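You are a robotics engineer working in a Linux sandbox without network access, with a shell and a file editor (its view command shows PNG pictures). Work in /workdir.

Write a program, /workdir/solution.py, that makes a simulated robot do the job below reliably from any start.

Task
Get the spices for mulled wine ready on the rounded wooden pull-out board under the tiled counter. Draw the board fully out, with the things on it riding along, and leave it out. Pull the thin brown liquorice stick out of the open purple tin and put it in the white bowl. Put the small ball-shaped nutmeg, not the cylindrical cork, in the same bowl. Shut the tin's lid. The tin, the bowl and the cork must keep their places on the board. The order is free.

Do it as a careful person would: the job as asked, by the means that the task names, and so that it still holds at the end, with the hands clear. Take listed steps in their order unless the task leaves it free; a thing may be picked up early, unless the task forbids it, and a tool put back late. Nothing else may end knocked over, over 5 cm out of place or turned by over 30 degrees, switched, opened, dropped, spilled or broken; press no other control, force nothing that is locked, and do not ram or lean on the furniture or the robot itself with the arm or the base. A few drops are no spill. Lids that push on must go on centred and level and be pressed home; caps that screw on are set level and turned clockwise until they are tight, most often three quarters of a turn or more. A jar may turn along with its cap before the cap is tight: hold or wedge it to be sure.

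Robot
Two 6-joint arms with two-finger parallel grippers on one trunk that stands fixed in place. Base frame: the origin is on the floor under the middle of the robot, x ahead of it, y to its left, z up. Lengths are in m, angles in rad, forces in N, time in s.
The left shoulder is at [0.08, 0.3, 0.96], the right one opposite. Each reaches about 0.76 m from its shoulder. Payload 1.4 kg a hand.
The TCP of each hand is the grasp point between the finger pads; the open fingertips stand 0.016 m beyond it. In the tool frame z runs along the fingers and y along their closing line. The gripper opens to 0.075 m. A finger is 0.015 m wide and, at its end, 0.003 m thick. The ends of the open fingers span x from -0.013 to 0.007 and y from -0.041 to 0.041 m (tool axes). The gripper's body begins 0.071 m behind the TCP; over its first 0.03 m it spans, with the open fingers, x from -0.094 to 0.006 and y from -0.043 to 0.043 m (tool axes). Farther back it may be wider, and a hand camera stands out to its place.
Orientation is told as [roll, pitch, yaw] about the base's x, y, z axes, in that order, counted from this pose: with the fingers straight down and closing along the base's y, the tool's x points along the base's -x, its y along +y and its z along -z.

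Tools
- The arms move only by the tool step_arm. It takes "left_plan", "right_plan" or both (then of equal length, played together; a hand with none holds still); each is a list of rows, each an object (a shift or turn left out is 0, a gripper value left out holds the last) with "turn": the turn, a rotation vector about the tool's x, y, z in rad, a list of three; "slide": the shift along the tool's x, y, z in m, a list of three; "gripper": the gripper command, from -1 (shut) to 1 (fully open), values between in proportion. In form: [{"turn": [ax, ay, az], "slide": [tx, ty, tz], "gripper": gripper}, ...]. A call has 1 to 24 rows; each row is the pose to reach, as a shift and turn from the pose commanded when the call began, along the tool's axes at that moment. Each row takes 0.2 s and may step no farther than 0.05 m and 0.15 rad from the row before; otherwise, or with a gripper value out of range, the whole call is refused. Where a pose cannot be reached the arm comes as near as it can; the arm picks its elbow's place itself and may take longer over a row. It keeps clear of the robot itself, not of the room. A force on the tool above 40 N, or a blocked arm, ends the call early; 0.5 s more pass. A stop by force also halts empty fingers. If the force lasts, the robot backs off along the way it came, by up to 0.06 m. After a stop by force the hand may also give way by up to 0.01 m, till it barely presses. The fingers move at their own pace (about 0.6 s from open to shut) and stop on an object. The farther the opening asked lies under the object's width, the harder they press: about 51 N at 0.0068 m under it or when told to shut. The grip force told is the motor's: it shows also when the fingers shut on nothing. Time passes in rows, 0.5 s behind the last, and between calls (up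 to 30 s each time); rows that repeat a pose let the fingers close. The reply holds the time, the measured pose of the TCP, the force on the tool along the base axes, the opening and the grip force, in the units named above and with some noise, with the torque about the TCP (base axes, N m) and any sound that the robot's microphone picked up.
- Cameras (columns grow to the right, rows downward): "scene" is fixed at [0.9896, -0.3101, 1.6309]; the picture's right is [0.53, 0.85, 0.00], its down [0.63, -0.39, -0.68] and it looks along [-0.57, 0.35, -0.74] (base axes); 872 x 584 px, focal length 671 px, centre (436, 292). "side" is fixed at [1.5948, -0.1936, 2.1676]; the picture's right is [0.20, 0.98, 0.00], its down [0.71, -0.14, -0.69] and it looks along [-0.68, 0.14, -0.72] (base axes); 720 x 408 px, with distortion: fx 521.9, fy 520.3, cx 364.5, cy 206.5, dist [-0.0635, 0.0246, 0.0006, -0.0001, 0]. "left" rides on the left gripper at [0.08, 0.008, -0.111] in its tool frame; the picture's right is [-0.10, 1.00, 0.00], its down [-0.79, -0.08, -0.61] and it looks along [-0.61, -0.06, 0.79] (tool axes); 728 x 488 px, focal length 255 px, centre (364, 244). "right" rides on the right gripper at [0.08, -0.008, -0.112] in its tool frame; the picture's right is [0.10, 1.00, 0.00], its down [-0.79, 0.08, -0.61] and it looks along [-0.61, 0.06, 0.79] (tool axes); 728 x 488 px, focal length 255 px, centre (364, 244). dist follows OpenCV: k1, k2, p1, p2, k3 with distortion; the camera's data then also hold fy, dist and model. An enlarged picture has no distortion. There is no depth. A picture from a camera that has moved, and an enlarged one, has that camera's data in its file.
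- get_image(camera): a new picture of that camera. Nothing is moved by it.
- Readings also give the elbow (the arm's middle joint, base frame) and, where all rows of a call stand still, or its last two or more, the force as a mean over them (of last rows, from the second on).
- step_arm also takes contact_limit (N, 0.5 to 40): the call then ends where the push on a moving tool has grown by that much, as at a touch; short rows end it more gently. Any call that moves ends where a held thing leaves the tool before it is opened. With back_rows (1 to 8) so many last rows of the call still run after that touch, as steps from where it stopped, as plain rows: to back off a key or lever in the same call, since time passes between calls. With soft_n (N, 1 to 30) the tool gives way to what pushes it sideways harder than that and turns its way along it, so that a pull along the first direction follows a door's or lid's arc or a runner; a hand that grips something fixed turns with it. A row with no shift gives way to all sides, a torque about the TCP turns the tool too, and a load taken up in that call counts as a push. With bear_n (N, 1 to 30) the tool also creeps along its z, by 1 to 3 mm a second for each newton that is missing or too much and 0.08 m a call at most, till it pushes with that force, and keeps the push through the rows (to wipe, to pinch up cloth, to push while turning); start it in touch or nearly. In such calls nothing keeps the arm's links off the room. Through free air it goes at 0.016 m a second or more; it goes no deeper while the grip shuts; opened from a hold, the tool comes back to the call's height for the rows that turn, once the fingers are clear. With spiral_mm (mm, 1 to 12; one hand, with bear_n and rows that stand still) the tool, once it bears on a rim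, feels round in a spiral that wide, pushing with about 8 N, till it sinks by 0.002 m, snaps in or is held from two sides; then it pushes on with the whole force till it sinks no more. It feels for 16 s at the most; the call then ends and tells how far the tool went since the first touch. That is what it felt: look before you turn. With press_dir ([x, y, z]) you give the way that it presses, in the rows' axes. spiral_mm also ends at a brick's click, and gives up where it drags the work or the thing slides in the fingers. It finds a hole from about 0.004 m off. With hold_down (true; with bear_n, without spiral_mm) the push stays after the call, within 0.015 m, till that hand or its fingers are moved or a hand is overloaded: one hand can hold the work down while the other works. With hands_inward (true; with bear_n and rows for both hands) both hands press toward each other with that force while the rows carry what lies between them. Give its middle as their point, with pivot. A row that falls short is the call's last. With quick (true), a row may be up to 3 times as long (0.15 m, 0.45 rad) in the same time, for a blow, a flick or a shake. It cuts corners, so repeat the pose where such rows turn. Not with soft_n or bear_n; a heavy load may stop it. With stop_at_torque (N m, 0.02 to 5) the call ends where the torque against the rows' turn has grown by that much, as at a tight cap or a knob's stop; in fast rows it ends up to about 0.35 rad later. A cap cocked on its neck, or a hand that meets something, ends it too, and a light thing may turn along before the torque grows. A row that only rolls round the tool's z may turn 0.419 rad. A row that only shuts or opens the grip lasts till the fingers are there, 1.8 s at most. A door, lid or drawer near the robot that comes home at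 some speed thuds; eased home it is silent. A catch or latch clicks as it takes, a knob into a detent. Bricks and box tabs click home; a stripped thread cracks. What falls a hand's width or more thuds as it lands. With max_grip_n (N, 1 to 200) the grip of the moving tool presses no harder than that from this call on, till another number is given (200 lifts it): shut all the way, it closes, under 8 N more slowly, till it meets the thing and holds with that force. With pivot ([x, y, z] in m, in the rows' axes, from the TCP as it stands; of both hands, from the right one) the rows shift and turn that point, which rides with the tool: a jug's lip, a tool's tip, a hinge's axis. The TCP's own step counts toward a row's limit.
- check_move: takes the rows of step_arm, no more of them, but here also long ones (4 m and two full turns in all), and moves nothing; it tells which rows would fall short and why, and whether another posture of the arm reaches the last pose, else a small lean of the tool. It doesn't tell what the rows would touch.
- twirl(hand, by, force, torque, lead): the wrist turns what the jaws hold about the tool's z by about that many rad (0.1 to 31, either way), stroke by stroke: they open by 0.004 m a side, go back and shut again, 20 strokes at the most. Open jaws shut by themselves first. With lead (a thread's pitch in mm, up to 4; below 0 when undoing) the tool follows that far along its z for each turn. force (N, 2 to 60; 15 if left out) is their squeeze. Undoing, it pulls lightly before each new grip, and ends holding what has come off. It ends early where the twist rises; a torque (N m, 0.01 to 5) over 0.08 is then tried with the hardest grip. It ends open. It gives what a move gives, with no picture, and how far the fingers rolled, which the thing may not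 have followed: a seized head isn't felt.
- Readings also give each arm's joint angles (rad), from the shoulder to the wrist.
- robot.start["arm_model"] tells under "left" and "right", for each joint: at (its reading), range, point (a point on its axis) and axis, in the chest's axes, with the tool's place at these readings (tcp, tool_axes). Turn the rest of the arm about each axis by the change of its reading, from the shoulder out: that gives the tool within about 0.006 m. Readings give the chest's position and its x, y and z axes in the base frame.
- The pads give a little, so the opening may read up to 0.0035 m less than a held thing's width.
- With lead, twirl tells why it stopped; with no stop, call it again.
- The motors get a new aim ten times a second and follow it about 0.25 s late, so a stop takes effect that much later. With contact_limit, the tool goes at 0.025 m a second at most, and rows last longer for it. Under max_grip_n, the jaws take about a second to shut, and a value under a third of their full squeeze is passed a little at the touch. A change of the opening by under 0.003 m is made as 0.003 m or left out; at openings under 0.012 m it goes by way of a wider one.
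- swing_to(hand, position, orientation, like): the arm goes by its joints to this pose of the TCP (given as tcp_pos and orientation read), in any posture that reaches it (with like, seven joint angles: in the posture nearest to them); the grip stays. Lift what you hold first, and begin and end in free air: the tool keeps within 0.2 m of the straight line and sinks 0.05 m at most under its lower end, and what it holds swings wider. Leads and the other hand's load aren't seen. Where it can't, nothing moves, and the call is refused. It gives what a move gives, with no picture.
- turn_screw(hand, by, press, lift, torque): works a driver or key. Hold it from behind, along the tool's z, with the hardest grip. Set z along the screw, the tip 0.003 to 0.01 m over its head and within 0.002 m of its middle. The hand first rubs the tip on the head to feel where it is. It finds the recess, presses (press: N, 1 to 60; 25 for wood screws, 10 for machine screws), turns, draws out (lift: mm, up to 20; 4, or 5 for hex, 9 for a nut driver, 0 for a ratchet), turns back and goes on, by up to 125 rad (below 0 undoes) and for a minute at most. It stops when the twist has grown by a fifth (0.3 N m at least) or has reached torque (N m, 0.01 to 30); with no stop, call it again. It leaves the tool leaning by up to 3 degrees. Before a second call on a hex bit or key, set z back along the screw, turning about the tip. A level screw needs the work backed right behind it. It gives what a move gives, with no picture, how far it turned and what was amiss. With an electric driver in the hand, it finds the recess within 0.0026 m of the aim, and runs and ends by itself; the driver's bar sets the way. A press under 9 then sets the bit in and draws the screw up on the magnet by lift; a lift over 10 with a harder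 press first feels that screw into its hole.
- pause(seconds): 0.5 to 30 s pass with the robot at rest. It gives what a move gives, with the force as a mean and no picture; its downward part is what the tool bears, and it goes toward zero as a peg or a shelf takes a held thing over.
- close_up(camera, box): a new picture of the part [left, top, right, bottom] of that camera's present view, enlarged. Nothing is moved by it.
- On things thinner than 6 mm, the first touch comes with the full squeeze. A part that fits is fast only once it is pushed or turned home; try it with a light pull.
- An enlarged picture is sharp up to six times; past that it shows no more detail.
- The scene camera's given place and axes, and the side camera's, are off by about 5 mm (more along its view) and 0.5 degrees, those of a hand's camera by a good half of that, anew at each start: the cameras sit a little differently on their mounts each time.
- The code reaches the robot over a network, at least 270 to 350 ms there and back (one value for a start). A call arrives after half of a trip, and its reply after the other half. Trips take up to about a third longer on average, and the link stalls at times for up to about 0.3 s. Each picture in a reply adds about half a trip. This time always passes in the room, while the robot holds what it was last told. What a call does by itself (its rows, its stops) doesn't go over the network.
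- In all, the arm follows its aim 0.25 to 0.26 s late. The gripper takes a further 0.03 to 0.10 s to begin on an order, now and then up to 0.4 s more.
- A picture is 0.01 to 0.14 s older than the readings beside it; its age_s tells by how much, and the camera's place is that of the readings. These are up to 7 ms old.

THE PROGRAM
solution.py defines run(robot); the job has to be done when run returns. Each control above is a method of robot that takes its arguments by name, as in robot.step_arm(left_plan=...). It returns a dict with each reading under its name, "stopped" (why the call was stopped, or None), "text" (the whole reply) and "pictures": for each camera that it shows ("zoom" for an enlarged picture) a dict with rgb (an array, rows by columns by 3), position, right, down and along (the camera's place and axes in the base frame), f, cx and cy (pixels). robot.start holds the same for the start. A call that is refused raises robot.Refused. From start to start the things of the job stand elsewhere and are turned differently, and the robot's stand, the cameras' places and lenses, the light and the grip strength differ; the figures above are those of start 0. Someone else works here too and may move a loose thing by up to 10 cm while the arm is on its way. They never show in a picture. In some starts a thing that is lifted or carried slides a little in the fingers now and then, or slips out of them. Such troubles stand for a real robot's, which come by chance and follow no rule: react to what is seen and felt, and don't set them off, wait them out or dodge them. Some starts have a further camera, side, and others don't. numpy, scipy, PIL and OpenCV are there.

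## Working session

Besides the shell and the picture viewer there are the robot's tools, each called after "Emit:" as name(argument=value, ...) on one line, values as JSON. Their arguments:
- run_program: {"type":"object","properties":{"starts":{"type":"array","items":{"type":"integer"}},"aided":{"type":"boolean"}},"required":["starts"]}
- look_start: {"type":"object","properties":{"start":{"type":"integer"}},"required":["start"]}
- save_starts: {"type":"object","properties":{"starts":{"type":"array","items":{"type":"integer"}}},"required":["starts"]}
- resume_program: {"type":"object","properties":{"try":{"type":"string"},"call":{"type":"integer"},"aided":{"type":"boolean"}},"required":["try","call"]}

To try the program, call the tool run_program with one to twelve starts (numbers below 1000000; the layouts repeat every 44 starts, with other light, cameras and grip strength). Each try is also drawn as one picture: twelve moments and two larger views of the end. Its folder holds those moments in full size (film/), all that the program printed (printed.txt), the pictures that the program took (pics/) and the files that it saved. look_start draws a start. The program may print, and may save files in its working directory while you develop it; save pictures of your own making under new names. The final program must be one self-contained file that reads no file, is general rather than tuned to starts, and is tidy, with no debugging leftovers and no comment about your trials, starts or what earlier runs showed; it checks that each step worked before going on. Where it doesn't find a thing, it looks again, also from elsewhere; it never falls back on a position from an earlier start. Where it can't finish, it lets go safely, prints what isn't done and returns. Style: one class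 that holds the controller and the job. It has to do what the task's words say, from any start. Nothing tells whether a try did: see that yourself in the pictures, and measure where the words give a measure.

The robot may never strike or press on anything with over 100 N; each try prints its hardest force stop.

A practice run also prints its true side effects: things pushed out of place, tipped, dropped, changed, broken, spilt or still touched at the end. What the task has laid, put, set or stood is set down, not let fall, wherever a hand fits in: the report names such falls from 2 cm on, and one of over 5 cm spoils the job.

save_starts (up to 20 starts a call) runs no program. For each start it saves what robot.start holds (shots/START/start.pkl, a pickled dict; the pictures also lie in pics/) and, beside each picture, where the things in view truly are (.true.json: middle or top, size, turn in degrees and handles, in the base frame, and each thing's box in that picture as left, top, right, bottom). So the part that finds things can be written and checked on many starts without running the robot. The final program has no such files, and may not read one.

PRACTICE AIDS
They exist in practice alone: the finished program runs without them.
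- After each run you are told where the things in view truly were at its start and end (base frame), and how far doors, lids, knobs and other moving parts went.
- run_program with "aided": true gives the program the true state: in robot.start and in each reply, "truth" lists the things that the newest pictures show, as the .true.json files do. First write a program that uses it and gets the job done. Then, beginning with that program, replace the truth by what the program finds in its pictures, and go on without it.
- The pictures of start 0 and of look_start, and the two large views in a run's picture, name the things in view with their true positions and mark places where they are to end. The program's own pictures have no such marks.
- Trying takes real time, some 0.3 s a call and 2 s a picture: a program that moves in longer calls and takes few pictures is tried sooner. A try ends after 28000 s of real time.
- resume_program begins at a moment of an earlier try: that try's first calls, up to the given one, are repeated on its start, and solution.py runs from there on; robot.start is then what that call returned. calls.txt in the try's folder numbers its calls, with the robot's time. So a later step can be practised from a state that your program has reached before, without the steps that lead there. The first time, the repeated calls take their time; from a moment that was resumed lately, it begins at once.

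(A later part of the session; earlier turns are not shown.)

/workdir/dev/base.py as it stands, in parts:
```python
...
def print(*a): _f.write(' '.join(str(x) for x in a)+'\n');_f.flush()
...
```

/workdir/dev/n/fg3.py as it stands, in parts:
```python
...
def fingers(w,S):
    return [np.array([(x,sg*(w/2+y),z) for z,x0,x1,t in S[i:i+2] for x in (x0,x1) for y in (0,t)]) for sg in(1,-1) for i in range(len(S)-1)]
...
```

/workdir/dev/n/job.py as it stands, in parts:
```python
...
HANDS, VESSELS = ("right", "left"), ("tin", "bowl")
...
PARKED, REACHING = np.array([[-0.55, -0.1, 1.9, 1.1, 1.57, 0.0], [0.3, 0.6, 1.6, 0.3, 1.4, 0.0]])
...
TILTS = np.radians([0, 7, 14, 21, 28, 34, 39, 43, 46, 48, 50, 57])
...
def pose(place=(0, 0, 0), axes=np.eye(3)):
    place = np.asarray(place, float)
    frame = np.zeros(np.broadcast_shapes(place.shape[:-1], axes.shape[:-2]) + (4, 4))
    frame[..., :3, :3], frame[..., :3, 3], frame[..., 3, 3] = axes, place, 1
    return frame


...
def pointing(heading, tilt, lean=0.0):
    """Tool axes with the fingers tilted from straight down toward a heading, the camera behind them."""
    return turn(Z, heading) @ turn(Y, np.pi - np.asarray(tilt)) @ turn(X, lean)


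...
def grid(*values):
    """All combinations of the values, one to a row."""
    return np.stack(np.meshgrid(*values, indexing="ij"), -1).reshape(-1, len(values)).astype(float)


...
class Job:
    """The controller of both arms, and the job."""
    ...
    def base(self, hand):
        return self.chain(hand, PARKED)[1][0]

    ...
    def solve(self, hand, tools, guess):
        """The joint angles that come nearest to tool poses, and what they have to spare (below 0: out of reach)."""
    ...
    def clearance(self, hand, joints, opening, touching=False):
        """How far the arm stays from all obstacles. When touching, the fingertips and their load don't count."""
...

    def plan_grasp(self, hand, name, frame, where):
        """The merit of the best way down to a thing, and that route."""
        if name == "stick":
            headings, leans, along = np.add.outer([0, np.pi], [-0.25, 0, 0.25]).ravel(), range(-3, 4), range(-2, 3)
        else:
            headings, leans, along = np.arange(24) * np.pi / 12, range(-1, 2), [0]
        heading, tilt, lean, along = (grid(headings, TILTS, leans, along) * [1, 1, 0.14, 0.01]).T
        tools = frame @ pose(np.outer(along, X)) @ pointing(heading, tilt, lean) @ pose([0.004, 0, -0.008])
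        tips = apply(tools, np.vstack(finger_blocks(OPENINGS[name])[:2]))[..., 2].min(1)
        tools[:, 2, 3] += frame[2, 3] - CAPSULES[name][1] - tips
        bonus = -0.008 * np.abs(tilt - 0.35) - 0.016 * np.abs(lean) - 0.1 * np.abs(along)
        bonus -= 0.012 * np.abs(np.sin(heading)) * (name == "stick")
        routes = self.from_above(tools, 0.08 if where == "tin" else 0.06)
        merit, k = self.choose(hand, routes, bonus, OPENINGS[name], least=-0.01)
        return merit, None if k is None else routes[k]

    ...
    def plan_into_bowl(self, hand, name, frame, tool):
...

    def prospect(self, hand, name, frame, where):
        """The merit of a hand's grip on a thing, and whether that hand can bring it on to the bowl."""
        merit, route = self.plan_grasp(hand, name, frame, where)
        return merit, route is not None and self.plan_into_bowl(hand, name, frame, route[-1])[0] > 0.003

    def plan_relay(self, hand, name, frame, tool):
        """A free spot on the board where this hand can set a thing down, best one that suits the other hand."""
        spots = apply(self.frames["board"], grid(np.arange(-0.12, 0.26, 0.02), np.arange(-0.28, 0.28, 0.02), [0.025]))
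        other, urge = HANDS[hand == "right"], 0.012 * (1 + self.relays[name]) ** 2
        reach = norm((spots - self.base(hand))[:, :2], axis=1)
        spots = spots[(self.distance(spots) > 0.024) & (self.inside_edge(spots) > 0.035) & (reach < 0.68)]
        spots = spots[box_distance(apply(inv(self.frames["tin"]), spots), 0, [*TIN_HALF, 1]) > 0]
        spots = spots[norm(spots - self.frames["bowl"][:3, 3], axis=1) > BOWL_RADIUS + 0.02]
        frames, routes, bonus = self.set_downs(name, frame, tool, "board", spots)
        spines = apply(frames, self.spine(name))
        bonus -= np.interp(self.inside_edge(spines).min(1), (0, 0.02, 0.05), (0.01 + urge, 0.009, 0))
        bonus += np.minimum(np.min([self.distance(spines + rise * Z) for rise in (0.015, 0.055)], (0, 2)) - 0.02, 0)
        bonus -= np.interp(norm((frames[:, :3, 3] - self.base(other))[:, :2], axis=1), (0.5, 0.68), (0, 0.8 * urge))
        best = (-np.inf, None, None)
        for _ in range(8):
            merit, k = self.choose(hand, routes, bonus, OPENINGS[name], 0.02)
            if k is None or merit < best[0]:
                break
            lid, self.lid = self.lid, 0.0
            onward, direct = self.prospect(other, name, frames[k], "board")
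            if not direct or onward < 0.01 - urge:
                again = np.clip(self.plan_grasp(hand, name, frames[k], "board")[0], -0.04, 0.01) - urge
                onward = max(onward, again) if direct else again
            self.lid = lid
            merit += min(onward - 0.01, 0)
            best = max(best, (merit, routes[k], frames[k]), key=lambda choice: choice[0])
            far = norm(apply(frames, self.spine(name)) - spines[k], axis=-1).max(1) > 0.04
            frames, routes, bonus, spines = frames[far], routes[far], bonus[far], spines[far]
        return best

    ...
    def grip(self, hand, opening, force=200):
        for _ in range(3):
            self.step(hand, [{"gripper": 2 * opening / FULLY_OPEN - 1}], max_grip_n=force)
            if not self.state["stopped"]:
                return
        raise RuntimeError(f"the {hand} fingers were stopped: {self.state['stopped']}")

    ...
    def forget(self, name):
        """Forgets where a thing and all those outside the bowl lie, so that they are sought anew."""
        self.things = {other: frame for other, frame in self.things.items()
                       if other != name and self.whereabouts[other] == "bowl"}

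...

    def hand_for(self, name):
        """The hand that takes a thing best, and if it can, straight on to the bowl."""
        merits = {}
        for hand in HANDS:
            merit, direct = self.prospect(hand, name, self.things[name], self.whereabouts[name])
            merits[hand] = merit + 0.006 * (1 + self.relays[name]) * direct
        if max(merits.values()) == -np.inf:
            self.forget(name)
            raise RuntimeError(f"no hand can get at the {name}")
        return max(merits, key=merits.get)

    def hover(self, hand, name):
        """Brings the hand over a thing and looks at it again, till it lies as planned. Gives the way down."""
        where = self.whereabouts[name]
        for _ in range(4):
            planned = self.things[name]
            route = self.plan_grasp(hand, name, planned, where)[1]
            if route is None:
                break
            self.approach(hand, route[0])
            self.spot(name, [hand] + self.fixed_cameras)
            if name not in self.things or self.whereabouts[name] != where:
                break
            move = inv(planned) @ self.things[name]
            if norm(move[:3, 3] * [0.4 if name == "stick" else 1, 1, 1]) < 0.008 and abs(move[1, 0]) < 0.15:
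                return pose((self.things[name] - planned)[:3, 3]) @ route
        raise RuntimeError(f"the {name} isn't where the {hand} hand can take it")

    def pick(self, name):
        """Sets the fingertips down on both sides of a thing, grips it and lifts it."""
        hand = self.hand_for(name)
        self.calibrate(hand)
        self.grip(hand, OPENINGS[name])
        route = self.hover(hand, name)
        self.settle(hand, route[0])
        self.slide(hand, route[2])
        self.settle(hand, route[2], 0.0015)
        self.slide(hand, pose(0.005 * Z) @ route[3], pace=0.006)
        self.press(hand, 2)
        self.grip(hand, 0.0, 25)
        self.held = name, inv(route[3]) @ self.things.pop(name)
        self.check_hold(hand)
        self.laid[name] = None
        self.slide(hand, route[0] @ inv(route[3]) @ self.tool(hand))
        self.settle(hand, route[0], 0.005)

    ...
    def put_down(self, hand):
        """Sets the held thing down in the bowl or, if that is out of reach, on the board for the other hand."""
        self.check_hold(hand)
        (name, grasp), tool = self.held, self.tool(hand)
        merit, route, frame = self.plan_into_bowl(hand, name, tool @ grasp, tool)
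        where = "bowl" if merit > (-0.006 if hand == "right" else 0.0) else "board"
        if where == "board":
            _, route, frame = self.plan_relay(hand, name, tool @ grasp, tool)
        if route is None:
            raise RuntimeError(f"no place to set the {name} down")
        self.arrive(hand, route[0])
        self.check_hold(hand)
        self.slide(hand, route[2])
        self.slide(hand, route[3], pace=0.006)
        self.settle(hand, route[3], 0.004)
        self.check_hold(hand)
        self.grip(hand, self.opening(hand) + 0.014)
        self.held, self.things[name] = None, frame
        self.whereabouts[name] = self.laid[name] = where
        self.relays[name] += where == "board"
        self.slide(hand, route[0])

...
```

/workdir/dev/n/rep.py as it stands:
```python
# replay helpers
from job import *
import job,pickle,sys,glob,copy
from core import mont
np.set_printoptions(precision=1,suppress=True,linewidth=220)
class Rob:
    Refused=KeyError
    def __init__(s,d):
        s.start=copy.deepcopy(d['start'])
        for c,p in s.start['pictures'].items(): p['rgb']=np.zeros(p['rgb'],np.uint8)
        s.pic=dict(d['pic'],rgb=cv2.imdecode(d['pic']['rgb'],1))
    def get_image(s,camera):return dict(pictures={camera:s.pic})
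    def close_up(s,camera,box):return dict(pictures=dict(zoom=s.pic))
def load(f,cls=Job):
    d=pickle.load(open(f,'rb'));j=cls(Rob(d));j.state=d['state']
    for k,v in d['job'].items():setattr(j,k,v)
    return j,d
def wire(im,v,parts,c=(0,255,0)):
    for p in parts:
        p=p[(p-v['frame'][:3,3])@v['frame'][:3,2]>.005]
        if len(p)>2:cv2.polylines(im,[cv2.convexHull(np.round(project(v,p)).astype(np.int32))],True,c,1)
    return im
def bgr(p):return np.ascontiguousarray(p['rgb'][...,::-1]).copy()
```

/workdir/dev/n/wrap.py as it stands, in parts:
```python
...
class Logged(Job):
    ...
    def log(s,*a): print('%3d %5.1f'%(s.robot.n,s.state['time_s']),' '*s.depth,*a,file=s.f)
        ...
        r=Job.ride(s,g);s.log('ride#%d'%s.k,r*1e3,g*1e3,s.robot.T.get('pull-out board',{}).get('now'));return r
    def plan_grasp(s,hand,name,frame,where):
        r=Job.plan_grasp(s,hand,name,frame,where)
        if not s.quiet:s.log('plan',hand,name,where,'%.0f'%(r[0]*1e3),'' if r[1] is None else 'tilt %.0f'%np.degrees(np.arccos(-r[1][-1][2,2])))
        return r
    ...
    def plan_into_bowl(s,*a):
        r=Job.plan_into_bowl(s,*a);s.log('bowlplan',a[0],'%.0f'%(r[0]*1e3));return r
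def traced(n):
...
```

```bash
cd /workdir/dev/n; export OMP_NUM_THREADS=1 OPENBLAS_NUM_THREADS=1; cat > u16.py <<'E'
from rep import *
import time
np.set_printoptions(precision=0,suppress=True,linewidth=220)
print(np.degrees(TILTS))
for r in sys.argv[1:]:
    for f in sorted(glob.glob('/workdir/runs/%s/v*.pkl'%r)):
        d=pickle.load(open(f,'rb'));J=d['job']
        if 'hover' in d['caller'] and J['lid']==0 and J['whereabouts']['nutmeg']=='bowl':break
    j,d=load(f);j.things.pop('stick',0);print(r,(j.frames['bowl'][:2,3]*1e3),(j.things['nutmeg']-j.frames['bowl'])[:2,3]*1e3)
    for name in('stick','nutmeg'):
      for hand in HANDS:
        for along in ((0,-.02,.02) if name=='stick' else (0,)):
            t=time.time();m=np.array([j.plan_into_bowl(hand,name,pose(),pose(along*X)@pointing(0,x)@pose([.004,0,-.008-.008*(name=='stick')]))[0] for x in TILTS])
            if m.max()>-1:print('  ',name,hand,along,m*1e3,'%.1fs'%(time.time()-t))
E
python3 u16.py 060_start18 060_start123 060_start121 060_start122 060_start83
```

```text
[ 0.  7. 14. 21. 28. 34. 39. 43. 46. 48. 50. 57.]
060_start18 [ 658. -310.] [-6. -2.]
   stick right 0 [-inf -inf  -4.   7.  10.  12.  11.  11.  10.  10.  10.   6.] 0.9s
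   stick right -0.02 [-inf -inf  -2.   5.   7.  10.  10.   9.   8.   7.   6.   6.] 1.2s
   stick right 0.02 [-inf -inf -inf   5.   8.  11.  13.  12.  11.  11.  12.   9.] 0.9s
   nutmeg right 0 [ 9.  8.  7. 10.  7. 10.  6. 10. 10.  8.  6.  9.] 4.8s
060_start123 [ 484. -125.] [14.  4.]
   stick right 0 [13. 13. 13. 13. 13. 13. 13. 13. 13. 13. 13.  8.] 1.1s
   stick right -0.02 [13. 13. 13. 13. 13. 13. 13. 12.  9.  8.  8.  8.] 1.1s
   stick right 0.02 [12. 13. 13. 13. 13. 13. 13. 13. 13. 13. 12. 10.] 1.1s
   stick left 0 [-inf -inf -inf   7.   7.  10.  12.  13.  13.  13.  13.   8.] 0.7s
   stick left -0.02 [-inf -inf  -6.   5.   8.  10.  13.  12.   9.   7.   8.   8.] 0.8s
   stick left 0.02 [-inf -inf -inf -inf   8.   9.  13.  12.  12.  13.  12.  10.] 0.8s
   nutmeg right 0 [14. 15. 15. 15. 14. 14. 14. 14. 14. 13. 13. 13.] 1.5s
   nutmeg left 0 [6. 8. 6. 6. 8. 8. 9. 8. 8. 6. 8. 7.] 4.6s
060_start121 [ 636. -156.] [6. 4.]
   stick right 0 [-inf -inf   2.   8.  11.  13.  13.  13.  12.  12.  10.   8.] 0.8s
   stick right -0.02 [-inf -inf   1.   8.  11.  13.  12.  10.   8.   8.   8.   7.] 1.0s
   stick right 0.02 [-inf -inf -inf   8.   8.  13.  13.  13.  12.  12.  12.  10.] 0.8s
   stick left 0 [-inf -inf -inf -inf -inf -inf -inf -22. -23. -28. -inf -inf] 1.2s
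   stick left -0.02 [-inf -inf -inf -inf -inf -inf -inf -inf -inf -22. -25. -inf] 1.3s
   stick left 0.02 [-inf -inf -inf -inf -inf -inf -inf -inf -inf -inf  -7. -inf] 1.1s
   nutmeg right 0 [ 9. 11.  7. 11. 10. 11.  9. 11. 10.  8.  8. 10.] 4.5s
060_start122 [ 645. -181.] [ 3. 10.]
   stick right 0 [-inf -inf  -1.   8.  12.  13.  13.  13.  13.  13.  13.   8.] 0.9s
   stick right -0.02 [-inf -inf  -0.   8.  11.  13.  13.  12.   9.   8.   8.   8.] 0.9s
   stick right 0.02 [-inf -inf -inf   7.   8.  13.  13.  13.  13.  13.  13.  11.] 0.8s
   nutmeg right 0 [ 9. 10.  8. 10. 10. 11.  9. 10. 10.  8.  8. 10.] 4.5s
060_start83 [ 517. -144.] [-0. -3.]
   stick right 0 [ 9. 13. 13. 13. 13. 13. 12. 11. 11. 10. 10.  8.] 1.2s
   stick right -0.02 [12. 13. 13. 13. 12. 12. 10.  9.  8.  8.  8.  6.] 1.4s
   stick right 0.02 [ 9. 11. 13. 13. 13. 13. 13. 13. 12. 12. 12. 10.] 1.1s
   stick left 0 [-inf -inf -inf -inf   3.   6.   6.   7.   9.   9.  10.   6.] 0.9s
   stick left -0.02 [-inf -inf -inf -13.   2.   4.   6.   8.   7.   6.   5.   6.] 1.1s
   stick left 0.02 [-inf -inf -inf -inf  -4.   6.   7.   9.   8.   9.  11.   9.] 0.8s
   nutmeg right 0 [14. 15. 15. 15. 14. 14. 14. 14. 14. 13. 13. 13.] 1.5s
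   nutmeg left 0 [-14.   0.  -1.  -1.   1.   0.   2.  -2.   1.   0.   1.   1.] 4.1s
```

```bash
cd /workdir/dev/n; export OMP_NUM_THREADS=1 OPENBLAS_NUM_THREADS=1; python3 - <<'E'
s=open('job.py').read()
def rp(a,b):
    global s
    assert s.count(a)==1,a
    s=s.replace(a,b)
def between(a,b,new):
    global s
    i=s.index(a);k=s.index(b,i);s=s[:i]+new+s[k:]
rp('''    def plan_grasp(self, hand, name, frame, where):
''','''    def plan_grasp(self, hand, name, frame, where, tilts):
''')
rp('grid(headings, TILTS, leans, along)','grid(headings, tilts, leans, along)')
between('    def prospect(self','    def plan_relay','''    def prospect(self, hand, name, frame, where, urge):
        """The merit of a hand's best grip on a thing, and its route.

        A grip that doesn't lead on to the bowl loses urge; a bowl that is far off needs well tilted fingers.
        """
        plans = []
        for tilts in (TILTS, TILTS[TILTS > 0.55]):
            merit, route = self.plan_grasp(hand, name, frame, where, tilts)
            stranded = route is not None and self.plan_into_bowl(hand, name, frame, route[-1])[0] < 0.004
            plans.append((merit - urge * stranded, route))
            if not stranded:
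                break
        return max(plans, key=lambda plan: plan[0])

''')
rp('''"""A free spot on the board where this hand can set a thing down, best one that suits the other hand."""''',
   '''"""A free spot on the board where this hand can set a thing down, best one from which it gets to the bowl."""''')
rp('''        other, urge = HANDS[hand == "right"], 0.012 * (1 + self.relays[name]) ** 2
''','''        hands = sorted(HANDS, key=lambda arm: norm(self.base(arm) - self.frames["bowl"][:3, 3]))
        urge = 0.012 * (1 + self.relays[name]) ** 2
''')
rp('''        bonus -= np.interp(norm((frames[:, :3, 3] - self.base(other))[:, :2], axis=1), (0.5, 0.68), (0, 0.8 * urge))
''','''        bonus -= np.interp(norm((frames[:, :3, 3] - self.base(hands[0]))[:, :2], axis=1), (0.5, 0.68), (0, 0.8 * urge))
''')
between('            lid, self.lid = self.lid, 0.0\n            onward','            best = max(best, (merit, routes[k], frames[k])','''            lid, self.lid, onward = self.lid, 0.0, -0.04 - urge
            for arm in hands:
                if onward < 0.01:
                    onward = max(onward, self.prospect(arm, name, frames[k], "board", urge)[0])
            self.lid = lid
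            merit += min(onward - 0.01, 0)
''')
between('    def hand_for(self','    def hover','''    def plan_pick(self, hand, name):
        return self.prospect(hand, name, self.things[name], self.whereabouts[name], 0.006 * (1 + self.relays[name]))

''')
rp('''            route = self.plan_grasp(hand, name, planned, where)[1]
''','''            route = self.plan_pick(hand, name)[1]
''')
rp('''        hand = self.hand_for(name)
''','''        plans = {hand: self.plan_pick(hand, name) for hand in HANDS}
        hand = max(HANDS, key=lambda arm: plans[arm][0])
        if plans[hand][1] is None:
            self.forget(name)
            raise RuntimeError(f"no hand can get at the {name}")
''')
rp('''"""Sets the fingertips down on both sides of a thing, grips it and lifts it."""''','''"""Sets the fingertips of the better hand down on both sides of a thing, grips it and lifts it."""''')
rp('''or, if that is out of reach, on the board for the other hand."""''','''or, if that is out of reach, on the board for another grip."""''')
open('job.py','w').write(s)
w=open('wrap.py').read()
w=w.replace("def plan_grasp(s,hand,name,frame,where):\n        r=Job.plan_grasp(s,hand,name,frame,where)","def plan_grasp(s,hand,name,frame,where,*a):\n        r=Job.plan_grasp(s,hand,name,frame,where,*a)")
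w=w.replace("r=Job.plan_into_bowl(s,*a);s.log(","r=Job.plan_into_bowl(s,*a);s.quiet or s.log(")
open('wrap.py','w').write(w)
E
awk 'length>120' job.py
cat > ev16.py <<'E'
# plays the planner through on the models alone: picks and relays till the stick is in the bowl
from rep import *
import time,job_v14
def sim(j,old):
    o=[];nut=j.things.get('nutmeg')
    for k in range(5):
        if old:h=j.hand_for('stick');m,ro=j.plan_grasp(h,'stick',j.things['stick'],j.whereabouts['stick'])
        else:
            P={h:j.plan_pick(h,'stick') for h in HANDS};h=max(HANDS,key=lambda a:P[a][0]);m,ro=P[h]
        gap=j.clearance(h,j.solve(h,ro,REACHING)[0],.026,True).min()
        fr=j.things.pop('stick');o.append('%s t%.0f g%.0f'%(h[0].upper(),np.degrees(np.arccos(-ro[-1][2,2])),gap*1e3))
        b=j.plan_into_bowl(h,'stick',fr,ro[-1])[0]
        if b>(-.006 if h=='right' else 0):return o+['bowl %.0f'%(b*1e3)]
        m,_,j.things['stick']=j.plan_relay(h,'stick',fr,ro[-1]);j.relays['stick']+=1;j.whereabouts['stick']='board';o.append('>%.0f'%(m*1e3))
        j.lid=0.;j.things['nutmeg']=j.frames['bowl']@pose([0,0,.013])
    return o+['STUCK']
seen=set()
for pat in sys.argv[1:]:
  for r in sorted(glob.glob('/workdir/runs/'+pat))[::-1]:
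    n=int(r.split('start')[1])%44
    if n in seen:continue
    for f in sorted(glob.glob(r+'/v*.pkl')):
        d=pickle.load(open(f,'rb'));J=d['job']
        if 'hover' in d['caller'] and 'stick' in J['things'] and J['whereabouts']['stick']=='tin':break
    else:continue
    seen.add(n);o=[]
    for c in(job_v14.Job,Job):
        j,e=load(f,c);t=time.time();o.append(' '.join(sim(j,c is not Job))+' (%.0fs)'%(time.time()-t))
    print(n,r[14:],*o,sep=' | ',flush=True)
E
time timeout 575 python3 ev16.py '060_*' '059_*' '058_*' '052_*' '04[45]_*' '03[0-4]_*'
```

```text
39 | 060_start83 | L t21 g13 >13 R t28 g15 bowl 13 (3s) | L t34 g10 bowl 8 (1s)
43 | 060_start43 | R t21 g10 bowl 14 (1s) | R t21 g10 bowl 14 (1s)
18 | 060_start18 | R t29 g5 bowl 11 (2s) | R t29 g5 bowl 11 (2s)
42 | 060_start130 | L t21 g11 >20 R t14 g16 bowl 13 (2s) | L t34 g8 bowl 8 (1s)
40 | 060_start128 | L t21 g13 >8 R t42 g15 bowl 13 (8s) | L t21 g13 >8 R t42 g15 bowl 13 (10s)
38 | 060_start126 | R t21 g12 bowl 14 (0s) | R t21 g12 bowl 14 (1s)
37 | 060_start125 | R t21 g11 bowl 15 (1s) | R t21 g11 bowl 15 (1s)
36 | 060_start124 | L t21 g11 >17 R t14 g16 bowl 6 (2s) | L t21 g11 >17 R t14 g16 bowl 6 (3s)
35 | 060_start123 | L t21 g12 bowl 1 (1s) | L t34 g8 bowl 8 (2s)
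34 | 060_start122 | L t21 g10 >-2 L t21 g13 >11 R t14 g16 >-118 R t22 g18 bowl 7 (12s) | L t21 g10 >3 L t21 g13 >11 R t34 g12 bowl 12 (10s)
33 | 060_start121 | L t34 g11 >17 R t22 g15 bowl 8 (2s) | L t34 g11 >17 R t22 g15 bowl 8 (2s)
41 | 059_start85 | L t21 g13 >-2 L t21 g13 >7 R t14 g14 bowl 7 (9s) | L t21 g13 >10 L t34 g12 bowl 5 (3s)
32 | 059_start120 | L t43 g5 >19 R t21 g14 bowl 7 (3s) | L t43 g5 >19 R t21 g14 bowl 7 (3s)
26 | 059_start114 | L t28 g10 >15 R t22 g18 bowl 11 (2s) | L t28 g10 >15 R t22 g18 bowl 11 (2s)
27 | 058_start203 | L t50 g3 >20 R t14 g16 >-30 R t14 g16 >-88 R t14 g16 >-172 R t14 g16 >-280 STUCK (13s) | L t50 g3 >20 R t34 g12 bowl 13 (3s)
24 | 058_start200 | L t21 g11 >6 R t45 g13 bowl 10 (7s) | L t21 g11 >12 L t34 g12 bowl 4 (3s)
20 | 052_start152 | L t21 g12 >18 R t14 g16 bowl 7 (2s) | L t21 g12 >18 R t14 g16 bowl 7 (2s)
31 | 052_start119 | L t46 g6 >17 R t26 g17 bowl 8 (2s) | L t46 g6 >17 R t26 g17 bowl 8 (2s)
30 | 052_start118 | L t21 g12 >-2 L t21 g13 >11 R t14 g15 bowl 7 (6s) | L t21 g12 >10 L t34 g12 bowl 6 (3s)
29 | 052_start117 | L t34 g9 >20 R t22 g15 bowl 13 (2s) | L t34 g9 >20 R t22 g15 bowl 13 (3s)
28 | 052_start116 | L t21 g11 bowl 4 (1s) | L t21 g11 bowl 4 (1s)
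25 | 052_start113 | L t21 g12 >-2 L t21 g13 >3 R t14 g16 bowl 10 (7s) | L t21 g12 >10 L t34 g12 bowl 10 (3s)
23 | 052_start111 | L t48 g6 >16 R t26 g17 bowl 8 (2s) | L t48 g6 >16 R t26 g17 bowl 8 (2s)
11 | 045_start99 | R t21 g13 bowl 14 (0s) | R t21 g13 bowl 14 (1s)
22 | 045_start110 | R t28 g10 bowl 14 (1s) | R t28 g10 bowl 14 (1s)
21 | 045_start109 | L t39 g6 >18 R t22 g15 bowl 7 (2s) | L t39 g6 >18 R t22 g15 bowl 7 (3s)
19 | 045_start107 | L t28 g9 >18 R t16 g18 bowl 13 (2s) | L t28 g9 >18 R t16 g18 bowl 13 (3s)
17 | 045_start105 | L t21 g11 >11 R t35 g15 bowl 13 (4s) | L t21 g11 >13 L t34 g12 bowl 4 (4s)
16 | 045_start104 | L t21 g12 bowl 9 (1s) | L t21 g12 bowl 9 (1s)
15 | 045_start103 | L t21 g12 >13 R t34 g13 bowl 13 (5s) | L t21 g12 >14 L t34 g12 bowl 10 (4s)
14 | 045_start102 | L t21 g11 >17 R t21 g16 bowl 13 (3s) | L t21 g11 >17 R t21 g16 bowl 13 (3s)
13 | 045_start101 | L t28 g9 >19 R t22 g15 bowl 13 (2s) | L t28 g9 >19 R t22 g15 bowl 13 (3s)
12 | 045_start100 | L t21 g11 >-0 L t14 g16 >8 R t14 g16 bowl 13 (10s) | L t34 g8 bowl 4 (2s)
10 | 044_start98 | R t21 g13 bowl 14 (1s) | R t21 g13 bowl 14 (1s)
9 | 044_start97 | L t21 g13 >-0 L t14 g15 >10 R t14 g16 bowl 13 (9s) | L t21 g13 >12 L t34 g12 bowl 6 (4s)
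8 | 044_start96 | L t28 g9 >19 R t14 g16 bowl 12 (3s) | L t28 g9 >19 R t14 g16 bowl 12 (3s)
7 | 044_start95 | L t21 g11 >-4 L t21 g13 >10 R t14 g16 bowl 5 (10s) | L t21 g11 >1 L t21 g13 >10 R t14 g16 bowl 5 (13s)
6 | 044_start94 | L t34 g8 >20 R t22 g15 bowl 13 (3s) | L t34 g8 >20 R t22 g15 bowl 13 (3s)
5 | 044_start93 | R t21 g8 bowl 14 (1s) | R t21 g8 bowl 14 (1s)
4 | 044_start92 | L t28 g11 >19 R t14 g16 bowl 7 (2s) | L t28 g11 >19 R t14 g16 bowl 7 (3s)
3 | 044_start91 | L t34 g7 >12 R t14 g16 >-40 R t14 g16 >-100 R t21 g13 bowl 7 (11s) | L t34 g7 >12 R t34 g12 bowl 12 (3s)
2 | 044_start90 | L t21 g11 bowl 8 (1s) | L t21 g11 bowl 8 (1s)
1 | 044_start89 | L t28 g10 >16 R t26 g17 bowl 13 (2s) | L t28 g10 >16 R t26 g17 bowl 13 (2s)
0 | 044_start88 | L t21 g12 >-1 L t14 g16 >16 R t14 g16 bowl 12 (9s) | L t21 g12 >4 L t14 g16 >16 R t14 g16 bowl 12 (13s)
real	5m15.171s
user	5m12.929s
sys	0m1.810s
```

```bash
cd /workdir; cat solution.py; ls dev/n; cp dev/n/job.py dev/n/job_v15.py; wc -l dev/n/job.py; cat dev/n/wrap.py
```

```text
import sys; sys.path.insert(0, '/workdir/dev/n')
from wrap import run_mixed as run
__pycache__
cache
cc1.py
cc2.py
cc3.py
cc4.py
cc5.py
core.py
cs.pkl
cs.py
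dims.py
e.py
e1.py
e10.py
e11.py
e12.py
e2.py
e3.py
e4.py
e5.py
e6.py
e7.py
e8.py
e9.py
ed.py
ev.pkl
ev.py
ev10.py
ev11.py
ev12.py
ev12_0.pkl
ev12_1.pkl
ev13.py
ev14.py
ev15.py
ev16.py
ev2.py
ev3.py
ev4.py
ev5.py
ev6.py
ev7.py
ev8.py
ev9.py
ev_job.pkl
ev_job_v6.pkl
ex.py
exs.py
fg.py
fg2.py
fg3.py
gb.py
gm.py
hq.pkl
hq.py
hq.txt
hq2.py
hv.py
job.py
job_v0.py
job_v1.py
job_v10.py
job_v11.py
job_v12.py
job_v13.py
job_v14.py
job_v2.py
job_v3.py
job_v4.py
job_v5.py
job_v6.py
job_v7.py
job_v8.py
job_v9.py
lg.py
mv.py
o1.txt
o2.txt
o9a.pkl
o9b.pkl
og.py
p9.py
pp.py
prep.py
q1.py
q2.py
q3.py
q4.py
q5.py
q6.py
rep.py
s1.py
s2.py
s3.py
s4.py
s5.py
s6.py
sh.py
sh2.py
snap.py
stub.py
sv.py
sv2.py
t1.py
t10.py
t11.py
t12.py
t13.py
t1b.py
t2.py
t3.py
t4.py
t5.py
t6.py
t7.py
t8.py
t9.py
u1.py
u10.py
u11.py
u12.py
u13.py
u14.pkl
u14.py
u15.py
u16.py
u2.py
u2a.pkl
u3.py
u4.py
u5.py
u6.py
u7.py
u8.py
u9.py
var.py
wrap.py
1268 dev/n/job.py
# practice wrapper: logs what job.py does, saves views for replay
import sys,pickle,copy,time,traceback,builtins
import numpy as np, cv2
import job
from job import *
np.set_printoptions(precision=1,suppress=True,linewidth=200)
NAMES={'stick':'liquorice root','nutmeg':'nutmeg'}
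class Proxy:
    def __init__(s,r): s.r=r;s.start=r.start;s.Refused=r.Refused;s.T={};s.n=0;s.note(r.start)
    def note(s,o):
        s.fresh=set()
        tr=o.get('truth') or []
        tr=tr['things'] if isinstance(tr,dict) else tr
        for t in tr: s.T[t['name']]=t;s.fresh.add(t['name'])
        if o.get('pictures'): s.pics=o['pictures']
    def __getattr__(s,k):
        f=getattr(s.r,k)
        def g(**a):
            o=f(**a);s.n+=1;s.note(o);return o
        return g
class Logged(Job):
    def __init__(s,r):
        s.f=open('log.txt','w',buffering=1);s.k=0;s.depth=0;Job.__init__(s,Proxy(r));job.print=lambda *a:(s.log('PRINT',*a),builtins.print(*a))
    def log(s,*a): print('%3d %5.1f'%(s.robot.n,s.state['time_s']),' '*s.depth,*a,file=s.f)
    def off(s):
        T=s.robot.T
        return np.r_[s.frames['tin'][:2,3]-T['sweet tin']['centre'][:2],0] if 'sweet tin' in T and 'tin' in s.frames else np.zeros(3)
    def step(s,hand,rows,**o):
        Job.step(s,hand,rows,**o);st=s.state
        x=[l[:200] for l in st['text'].split('\n') if 'heard' in l or 'reach' in l or 'short' in l]
        if st['stopped'] or x: s.log('!!',hand,st['stopped'],x,'F',np.array(st[hand+'_force']))
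    def grip(s,hand,o,force=200):
        Job.grip(s,hand,o,force);s.log('grip',hand,'%.3f -> %.4f'%(o,s.opening(hand)),'F',np.array(s.state[hand+'_force']))
    def slide(s,hand,*tools,**k):
        Job.slide(s,hand,*tools,**k);m=(s.tool(hand)-tools[-1])[:3,3]*1e3
        if s.verbose:s.log('slide miss',m,'F',np.array(s.state[hand+'_force']))
    verbose=False
    def travel(s,hand,goal):
        q0=s.joints(hand);rec=[];pl=s.play;s.play=lambda h,p,pc:(rec.append(p),pl(h,p,pc))
        try:Job.travel(s,hand,goal)
        finally: del s.play
        pickle.dump(dict(hand=hand,q0=q0,path=rec[0],job={k:getattr(s,k) for k in('error','frames','things','lid','held')},opening=s.opening(hand)),open('path%03d.pkl'%s.robot.n,'wb'))
        g=s.clearance(hand,rec[0],s.opening(hand));m=(s.tool(hand)-s.chain(hand,goal)[0])[:3,3]*1e3
        if s.held or g.min()<.025 or norm(m)>12:s.log('travel',hand,'gap %.0f (ends %.0f %.0f)'%(g.min()*1e3,g[0]*1e3,g[-1]*1e3),'miss',m)
    def align(s,*a):
        r=Job.align(s,*a);s.al=r;return r
    def picture(s,camera,around=None):
        before=copy.deepcopy({k:getattr(s,k) for k in('camera_shift','error','doubt','frames','things','whereabouts','lid','held','working')})
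        v=Job.picture(s,camera,around);p=s.robot.pics;p=dict(p.get('zoom') or p[camera]);p['rgb']=cv2.imencode('.png',p['rgb'])[1]
        s.k+=1;v['id']=s.k
        pickle.dump(dict(camera=camera,around=around,pic=p,job=before,state={k:x for k,x in s.state.items() if k!='pictures'},T=s.robot.T,fresh=s.robot.fresh,caller=[f.name for f in traceback.extract_stack() if f.filename.endswith('job.py')],
            start={k:({c:{a:(b if a!='rgb' else b.shape) for a,b in q.items()} for c,q in x.items()} if k=='pictures' else x) for k,x in s.robot.start.items()}),open('v%03d.pkl'%s.k,'wb'))
        return v
    def look(s,camera,around=None):
        t=s.tool(camera) if camera in HANDS else s.frames['tin'].copy()
        v=Job.look(s,camera,around)
        if camera in HANDS:
            n=s.tool(camera);s.log('look#%d'%s.k,camera,'%d/%d'%s.al[2:],'OK' if v['matched'] else 'NOMATCH','d',(n-t)[:3,3]*1e3,np.degrees(turn_vector(n@inv(t))),'err',np.degrees(s.error[camera][:6]),s.error[camera][6:]*1e3)
        else:s.log('look#%d'%s.k,camera,'%d/%d'%s.al[2:],v is not None,'dtin',(s.frames['tin']-t)[:2,3]*1e3,'off',s.off()[:2]*1e3)
        return v
    def press(s,hand,force):
        a=s.tool(hand);Job.press(s,hand,force);b=s.tool(hand)
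        s.log('press',force,'d',(b-a)[:3,3]*1e3,'tips %.1f'%(1e3*apply(b,np.vstack(finger_blocks(s.opening(hand))[:2]))[:,2].min()),'F',np.array(s.state[hand+'_force']))
    def hover(s,hand,name):
        s.route=Job.hover(s,hand,name);return s.route
    def check_hold(s,hand):
        if getattr(s,'route',None) is not None:
            s.log('grasp miss',(inv(s.route[3])@s.tool(hand))[:3,3]*1e3,np.degrees(turn_vector(inv(s.route[3])@s.tool(hand))));s.route=None
        Job.check_hold(s,hand)
    def recognise(s,view,name,*a):
        s.sr=[];r=Job.recognise(s,view,name,*a);T=s.robot.T;t=T.get(NAMES.get(name,name));e=''
        if r and t:
            f=s.things[name];e='err %s'%((f[:3,3]-t['centre']-s.off())*1e3).round()+(' dyaw %.0f'%((np.degrees(np.arctan2(f[1,0],f[0,0]))-t['yaw']+90)%180-90) if name=='stick' else '')
        s.log('  rec',name,s.whereabouts[name] if r else 'NO',' '.join(s.sr),e,'' if NAMES.get(name,name) in s.robot.fresh else '(unseen)');return r
    def search(s,view,name,where,near=None):
        sc,f=Job.search(s,view,name,where,near);s.sr.append('%s:%.2f'%(where[:3] if near is None else 'near'+name[0],sc));return sc,f
    def xsearch(s,view,name,where,near=None):
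        sc,f=Job.search(s,view,name,where,near);T=s.robot.T;t=T.get(NAMES.get(name)) or next((x for k,x in T.items() if name in k),None)
        e=''
        if t: e='err %s'%((f[:3,3]-t['centre']-s.off())*1e3)+(' dyaw %.0f'%((np.degrees(np.arctan2(f[1,0],f[0,0]))-t['yaw']+90)%180-90) if name=='stick' else '')
        s.log('  search' if near is None else '  near',name,where,'%.2f'%sc,e or (f[:3,3]*1e3).round());return sc,f
    def see_lid(s):
        a=Job.see_lid(s);s.log('lid#%d'%s.k,round(np.degrees(s.lid)) if a else 'UNSEEN',s.robot.T.get('sweet tin lid',{}).get('now'));return a
    def pull(s,*a):
        r=Job.pull(s,*a);s.log('pull',r,'room %.3f'%a[2],'F',np.array(s.state['right_force']));return r
    def ride(s,g):
        r=Job.ride(s,g);s.log('ride#%d'%s.k,r*1e3,g*1e3,s.robot.T.get('pull-out board',{}).get('now'));return r
    def plan_grasp(s,hand,name,frame,where,*a):
        r=Job.plan_grasp(s,hand,name,frame,where,*a)
        if not s.quiet:s.log('plan',hand,name,where,'%.0f'%(r[0]*1e3),'' if r[1] is None else 'tilt %.0f'%np.degrees(np.arccos(-r[1][-1][2,2])))
        return r
    quiet=False
    def plan_relay(s,*a):
        s.quiet=True;r=Job.plan_relay(s,*a);s.quiet=False;s.log('relay %.0f'%(r[0]*1e3));return r
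    def plan_into_bowl(s,*a):
        r=Job.plan_into_bowl(s,*a);s.quiet or s.log('bowlplan',a[0],'%.0f'%(r[0]*1e3));return r
def traced(n):
    def f(s,*a):
        s.log('>',n,*[x for x in a if isinstance(x,str)]);s.depth+=1
        try:return getattr(Job,n)(s,*a)
        finally:s.depth-=1
    setattr(Logged,n,f)
for n in 'keep_bowl draw_board pick put_down locate shut_lid back_off let_go'.split():traced(n)
def run(robot):
    j=Logged(robot);t=time.process_time()
    try:j.run()
    except Exception:
        j.log(traceback.format_exc());raise
    j.log('cpu %.0f'%(time.process_time()-t))

class Assisted(Logged):
    """practice only: wrong detections are replaced by the truth; extra pictures are taken"""
    def true(s,name):
        tn=NAMES.get(name,name)
        if tn not in s.robot.fresh: return None
        t=s.robot.T[tn];f=pose(np.array(t['centre'])+s.off())
        f=f@turn(Z,np.radians(t['yaw'])) if name=='stick' else f@turn(Y,np.pi/2*(name=='cork'))
        p=f[:3,3];w='bowl' if norm((p-s.frames['bowl'][:3,3])[:2])<.055 else 'tin' if (np.abs((inv(s.frames['tin'])@f)[:2,3])<TIN_HALF).all() else 'board'
        return f,w
    def recognise(s,view,name,*a):
        r=Logged.recognise(s,view,name,*a);t=s.true(name)
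        if r and t is not None and not(norm((inv(t[0])@s.things[name])[:3,3]*[.4 if name=='stick' else 1,1,.3])<(.03 if t[1]=='bowl' else .02) and s.whereabouts[name]==t[1]):
            s.log('WRONG',name)
        return r
def run_assisted(robot):
    j=Assisted(robot);t=time.process_time()
    try:j.run()
    except Exception:
        j.log(traceback.format_exc());raise
    j.log('cpu %.0f'%(time.process_time()-t))

class Dropper(Assisted):
    """practice only: the fingers open once or twice on the way, to try the recovery"""
    def __init__(s,r):
        Assisted.__init__(s,r);g=np.random.default_rng(int(abs(sum(r.start['left_force']+r.start['right_torque']))*1e4))
        s.due={'stick':g.integers(1,8),'nutmeg':g.integers(1,7)}
    def step(s,hand,rows,**o):
        if s.held and 'slide' in rows[0] and len(rows)>1:
            n=s.held[0];s.due[n]-=1
            if s.due[n]==0:
                Assisted.step(s,hand,rows[:max(1,len(rows)//2)],**o)
                s.log('PRINT DROP',n,'from %.0f'%((s.tool(hand)[2,3]-.8)*1e3))
                Job.step(s,hand,[{'gripper':2*(s.opening(hand)+.012)/.075-1}]);Job.step(s,hand,[{'gripper':-1}],max_grip_n=25)
                s.state['stopped']='the thing left the tool';return
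        Assisted.step(s,hand,rows,**o)
def run_dropping(robot):
    j=Dropper(robot);t=time.process_time()
    try:j.run()
    except Exception:
        j.log(traceback.format_exc());raise
    j.log('cpu %.0f'%(time.process_time()-t))

class Stop(Exception):pass
class Watcher(Assisted):
    """practice only: the tin's true place after each call of the first pick"""
    watch=False
    def hover(s,hand,name):
        r=Assisted.hover(s,hand,name);s.watch=True;s.goal=r[3];s.t0=None;s.peek(hand)
        s.log('gaps',s.clearance(hand,s.solve(hand,r,s.joints(hand))[0],s.opening(hand),True)*1e3);return r
    def peek(s,hand):
        s.robot.close_up(camera='scene',box=[0,0,872,584]);t=s.robot.T['sweet tin'];c=np.array(t['centre'])
        if s.t0 is None:s.t0=c
        R=s.frames['tin'][:3,:3].T
        s.log('   tin',R@(c-s.t0)*1e3,t['yaw'],'tool',R@(s.tool(hand)-s.goal)[:3,3]*1e3,np.degrees(turn_vector(inv(s.goal)@s.tool(hand))),'F',R@np.array(s.state[hand+'_force']),'gap %.0f'%(1e3*s.clearance(hand,s.joints(hand),s.opening(hand),True)),[f.name for f in traceback.extract_stack() if f.filename.endswith('job.py')][-3:])
    def step(s,hand,rows,**o):
        Assisted.step(s,hand,rows,**o)
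        if s.watch:s.peek(hand)
    def put_down(s,hand):raise Stop
def run_watching(robot):
    j=Watcher(robot)
    try:j.run()
    except Stop:pass

def resumed(robot,run,first,last,cls=None):
    """practice only: a job with the state of an earlier try's view"""
    cls=cls or Assisted
    a=pickle.load(open('/workdir/runs/%s/v%03d.pkl'%(run,first),'rb'));d=pickle.load(open('/workdir/runs/%s/v%03d.pkl'%(run,last),'rb'))
    now=robot.start;st=d['start']
    for p in st['pictures'].values():p['rgb']=np.zeros(p['rgb'],np.uint8)
    class R:
        start=st;Refused=robot.Refused
        def __getattr__(s,k):return getattr(robot,k)
    j=cls(R());j.state=dict(d['state'],**{k:v for k,v in now.items() if k!='pictures'})
    for k,v in d['job'].items():setattr(j,k,v)
    f=a['job']['frames'];j.places={n:inv(f['board'])@f[n] for n in('tin','bowl')}
    return j

def run_mixed(robot):
    """practice only: about half of the tries do without the side camera"""
    j=Assisted(robot);t=time.process_time()
    if int(abs(sum(robot.start['left_force']+robot.start['right_force']))*10+.5)%2:j.fixed_cameras=['scene']
    builtins.print('cameras',*j.fixed_cameras)
    try:j.run()
    except Exception:
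        j.log(traceback.format_exc());raise
    j.log('cpu %.0f'%(time.process_time()-t))
```

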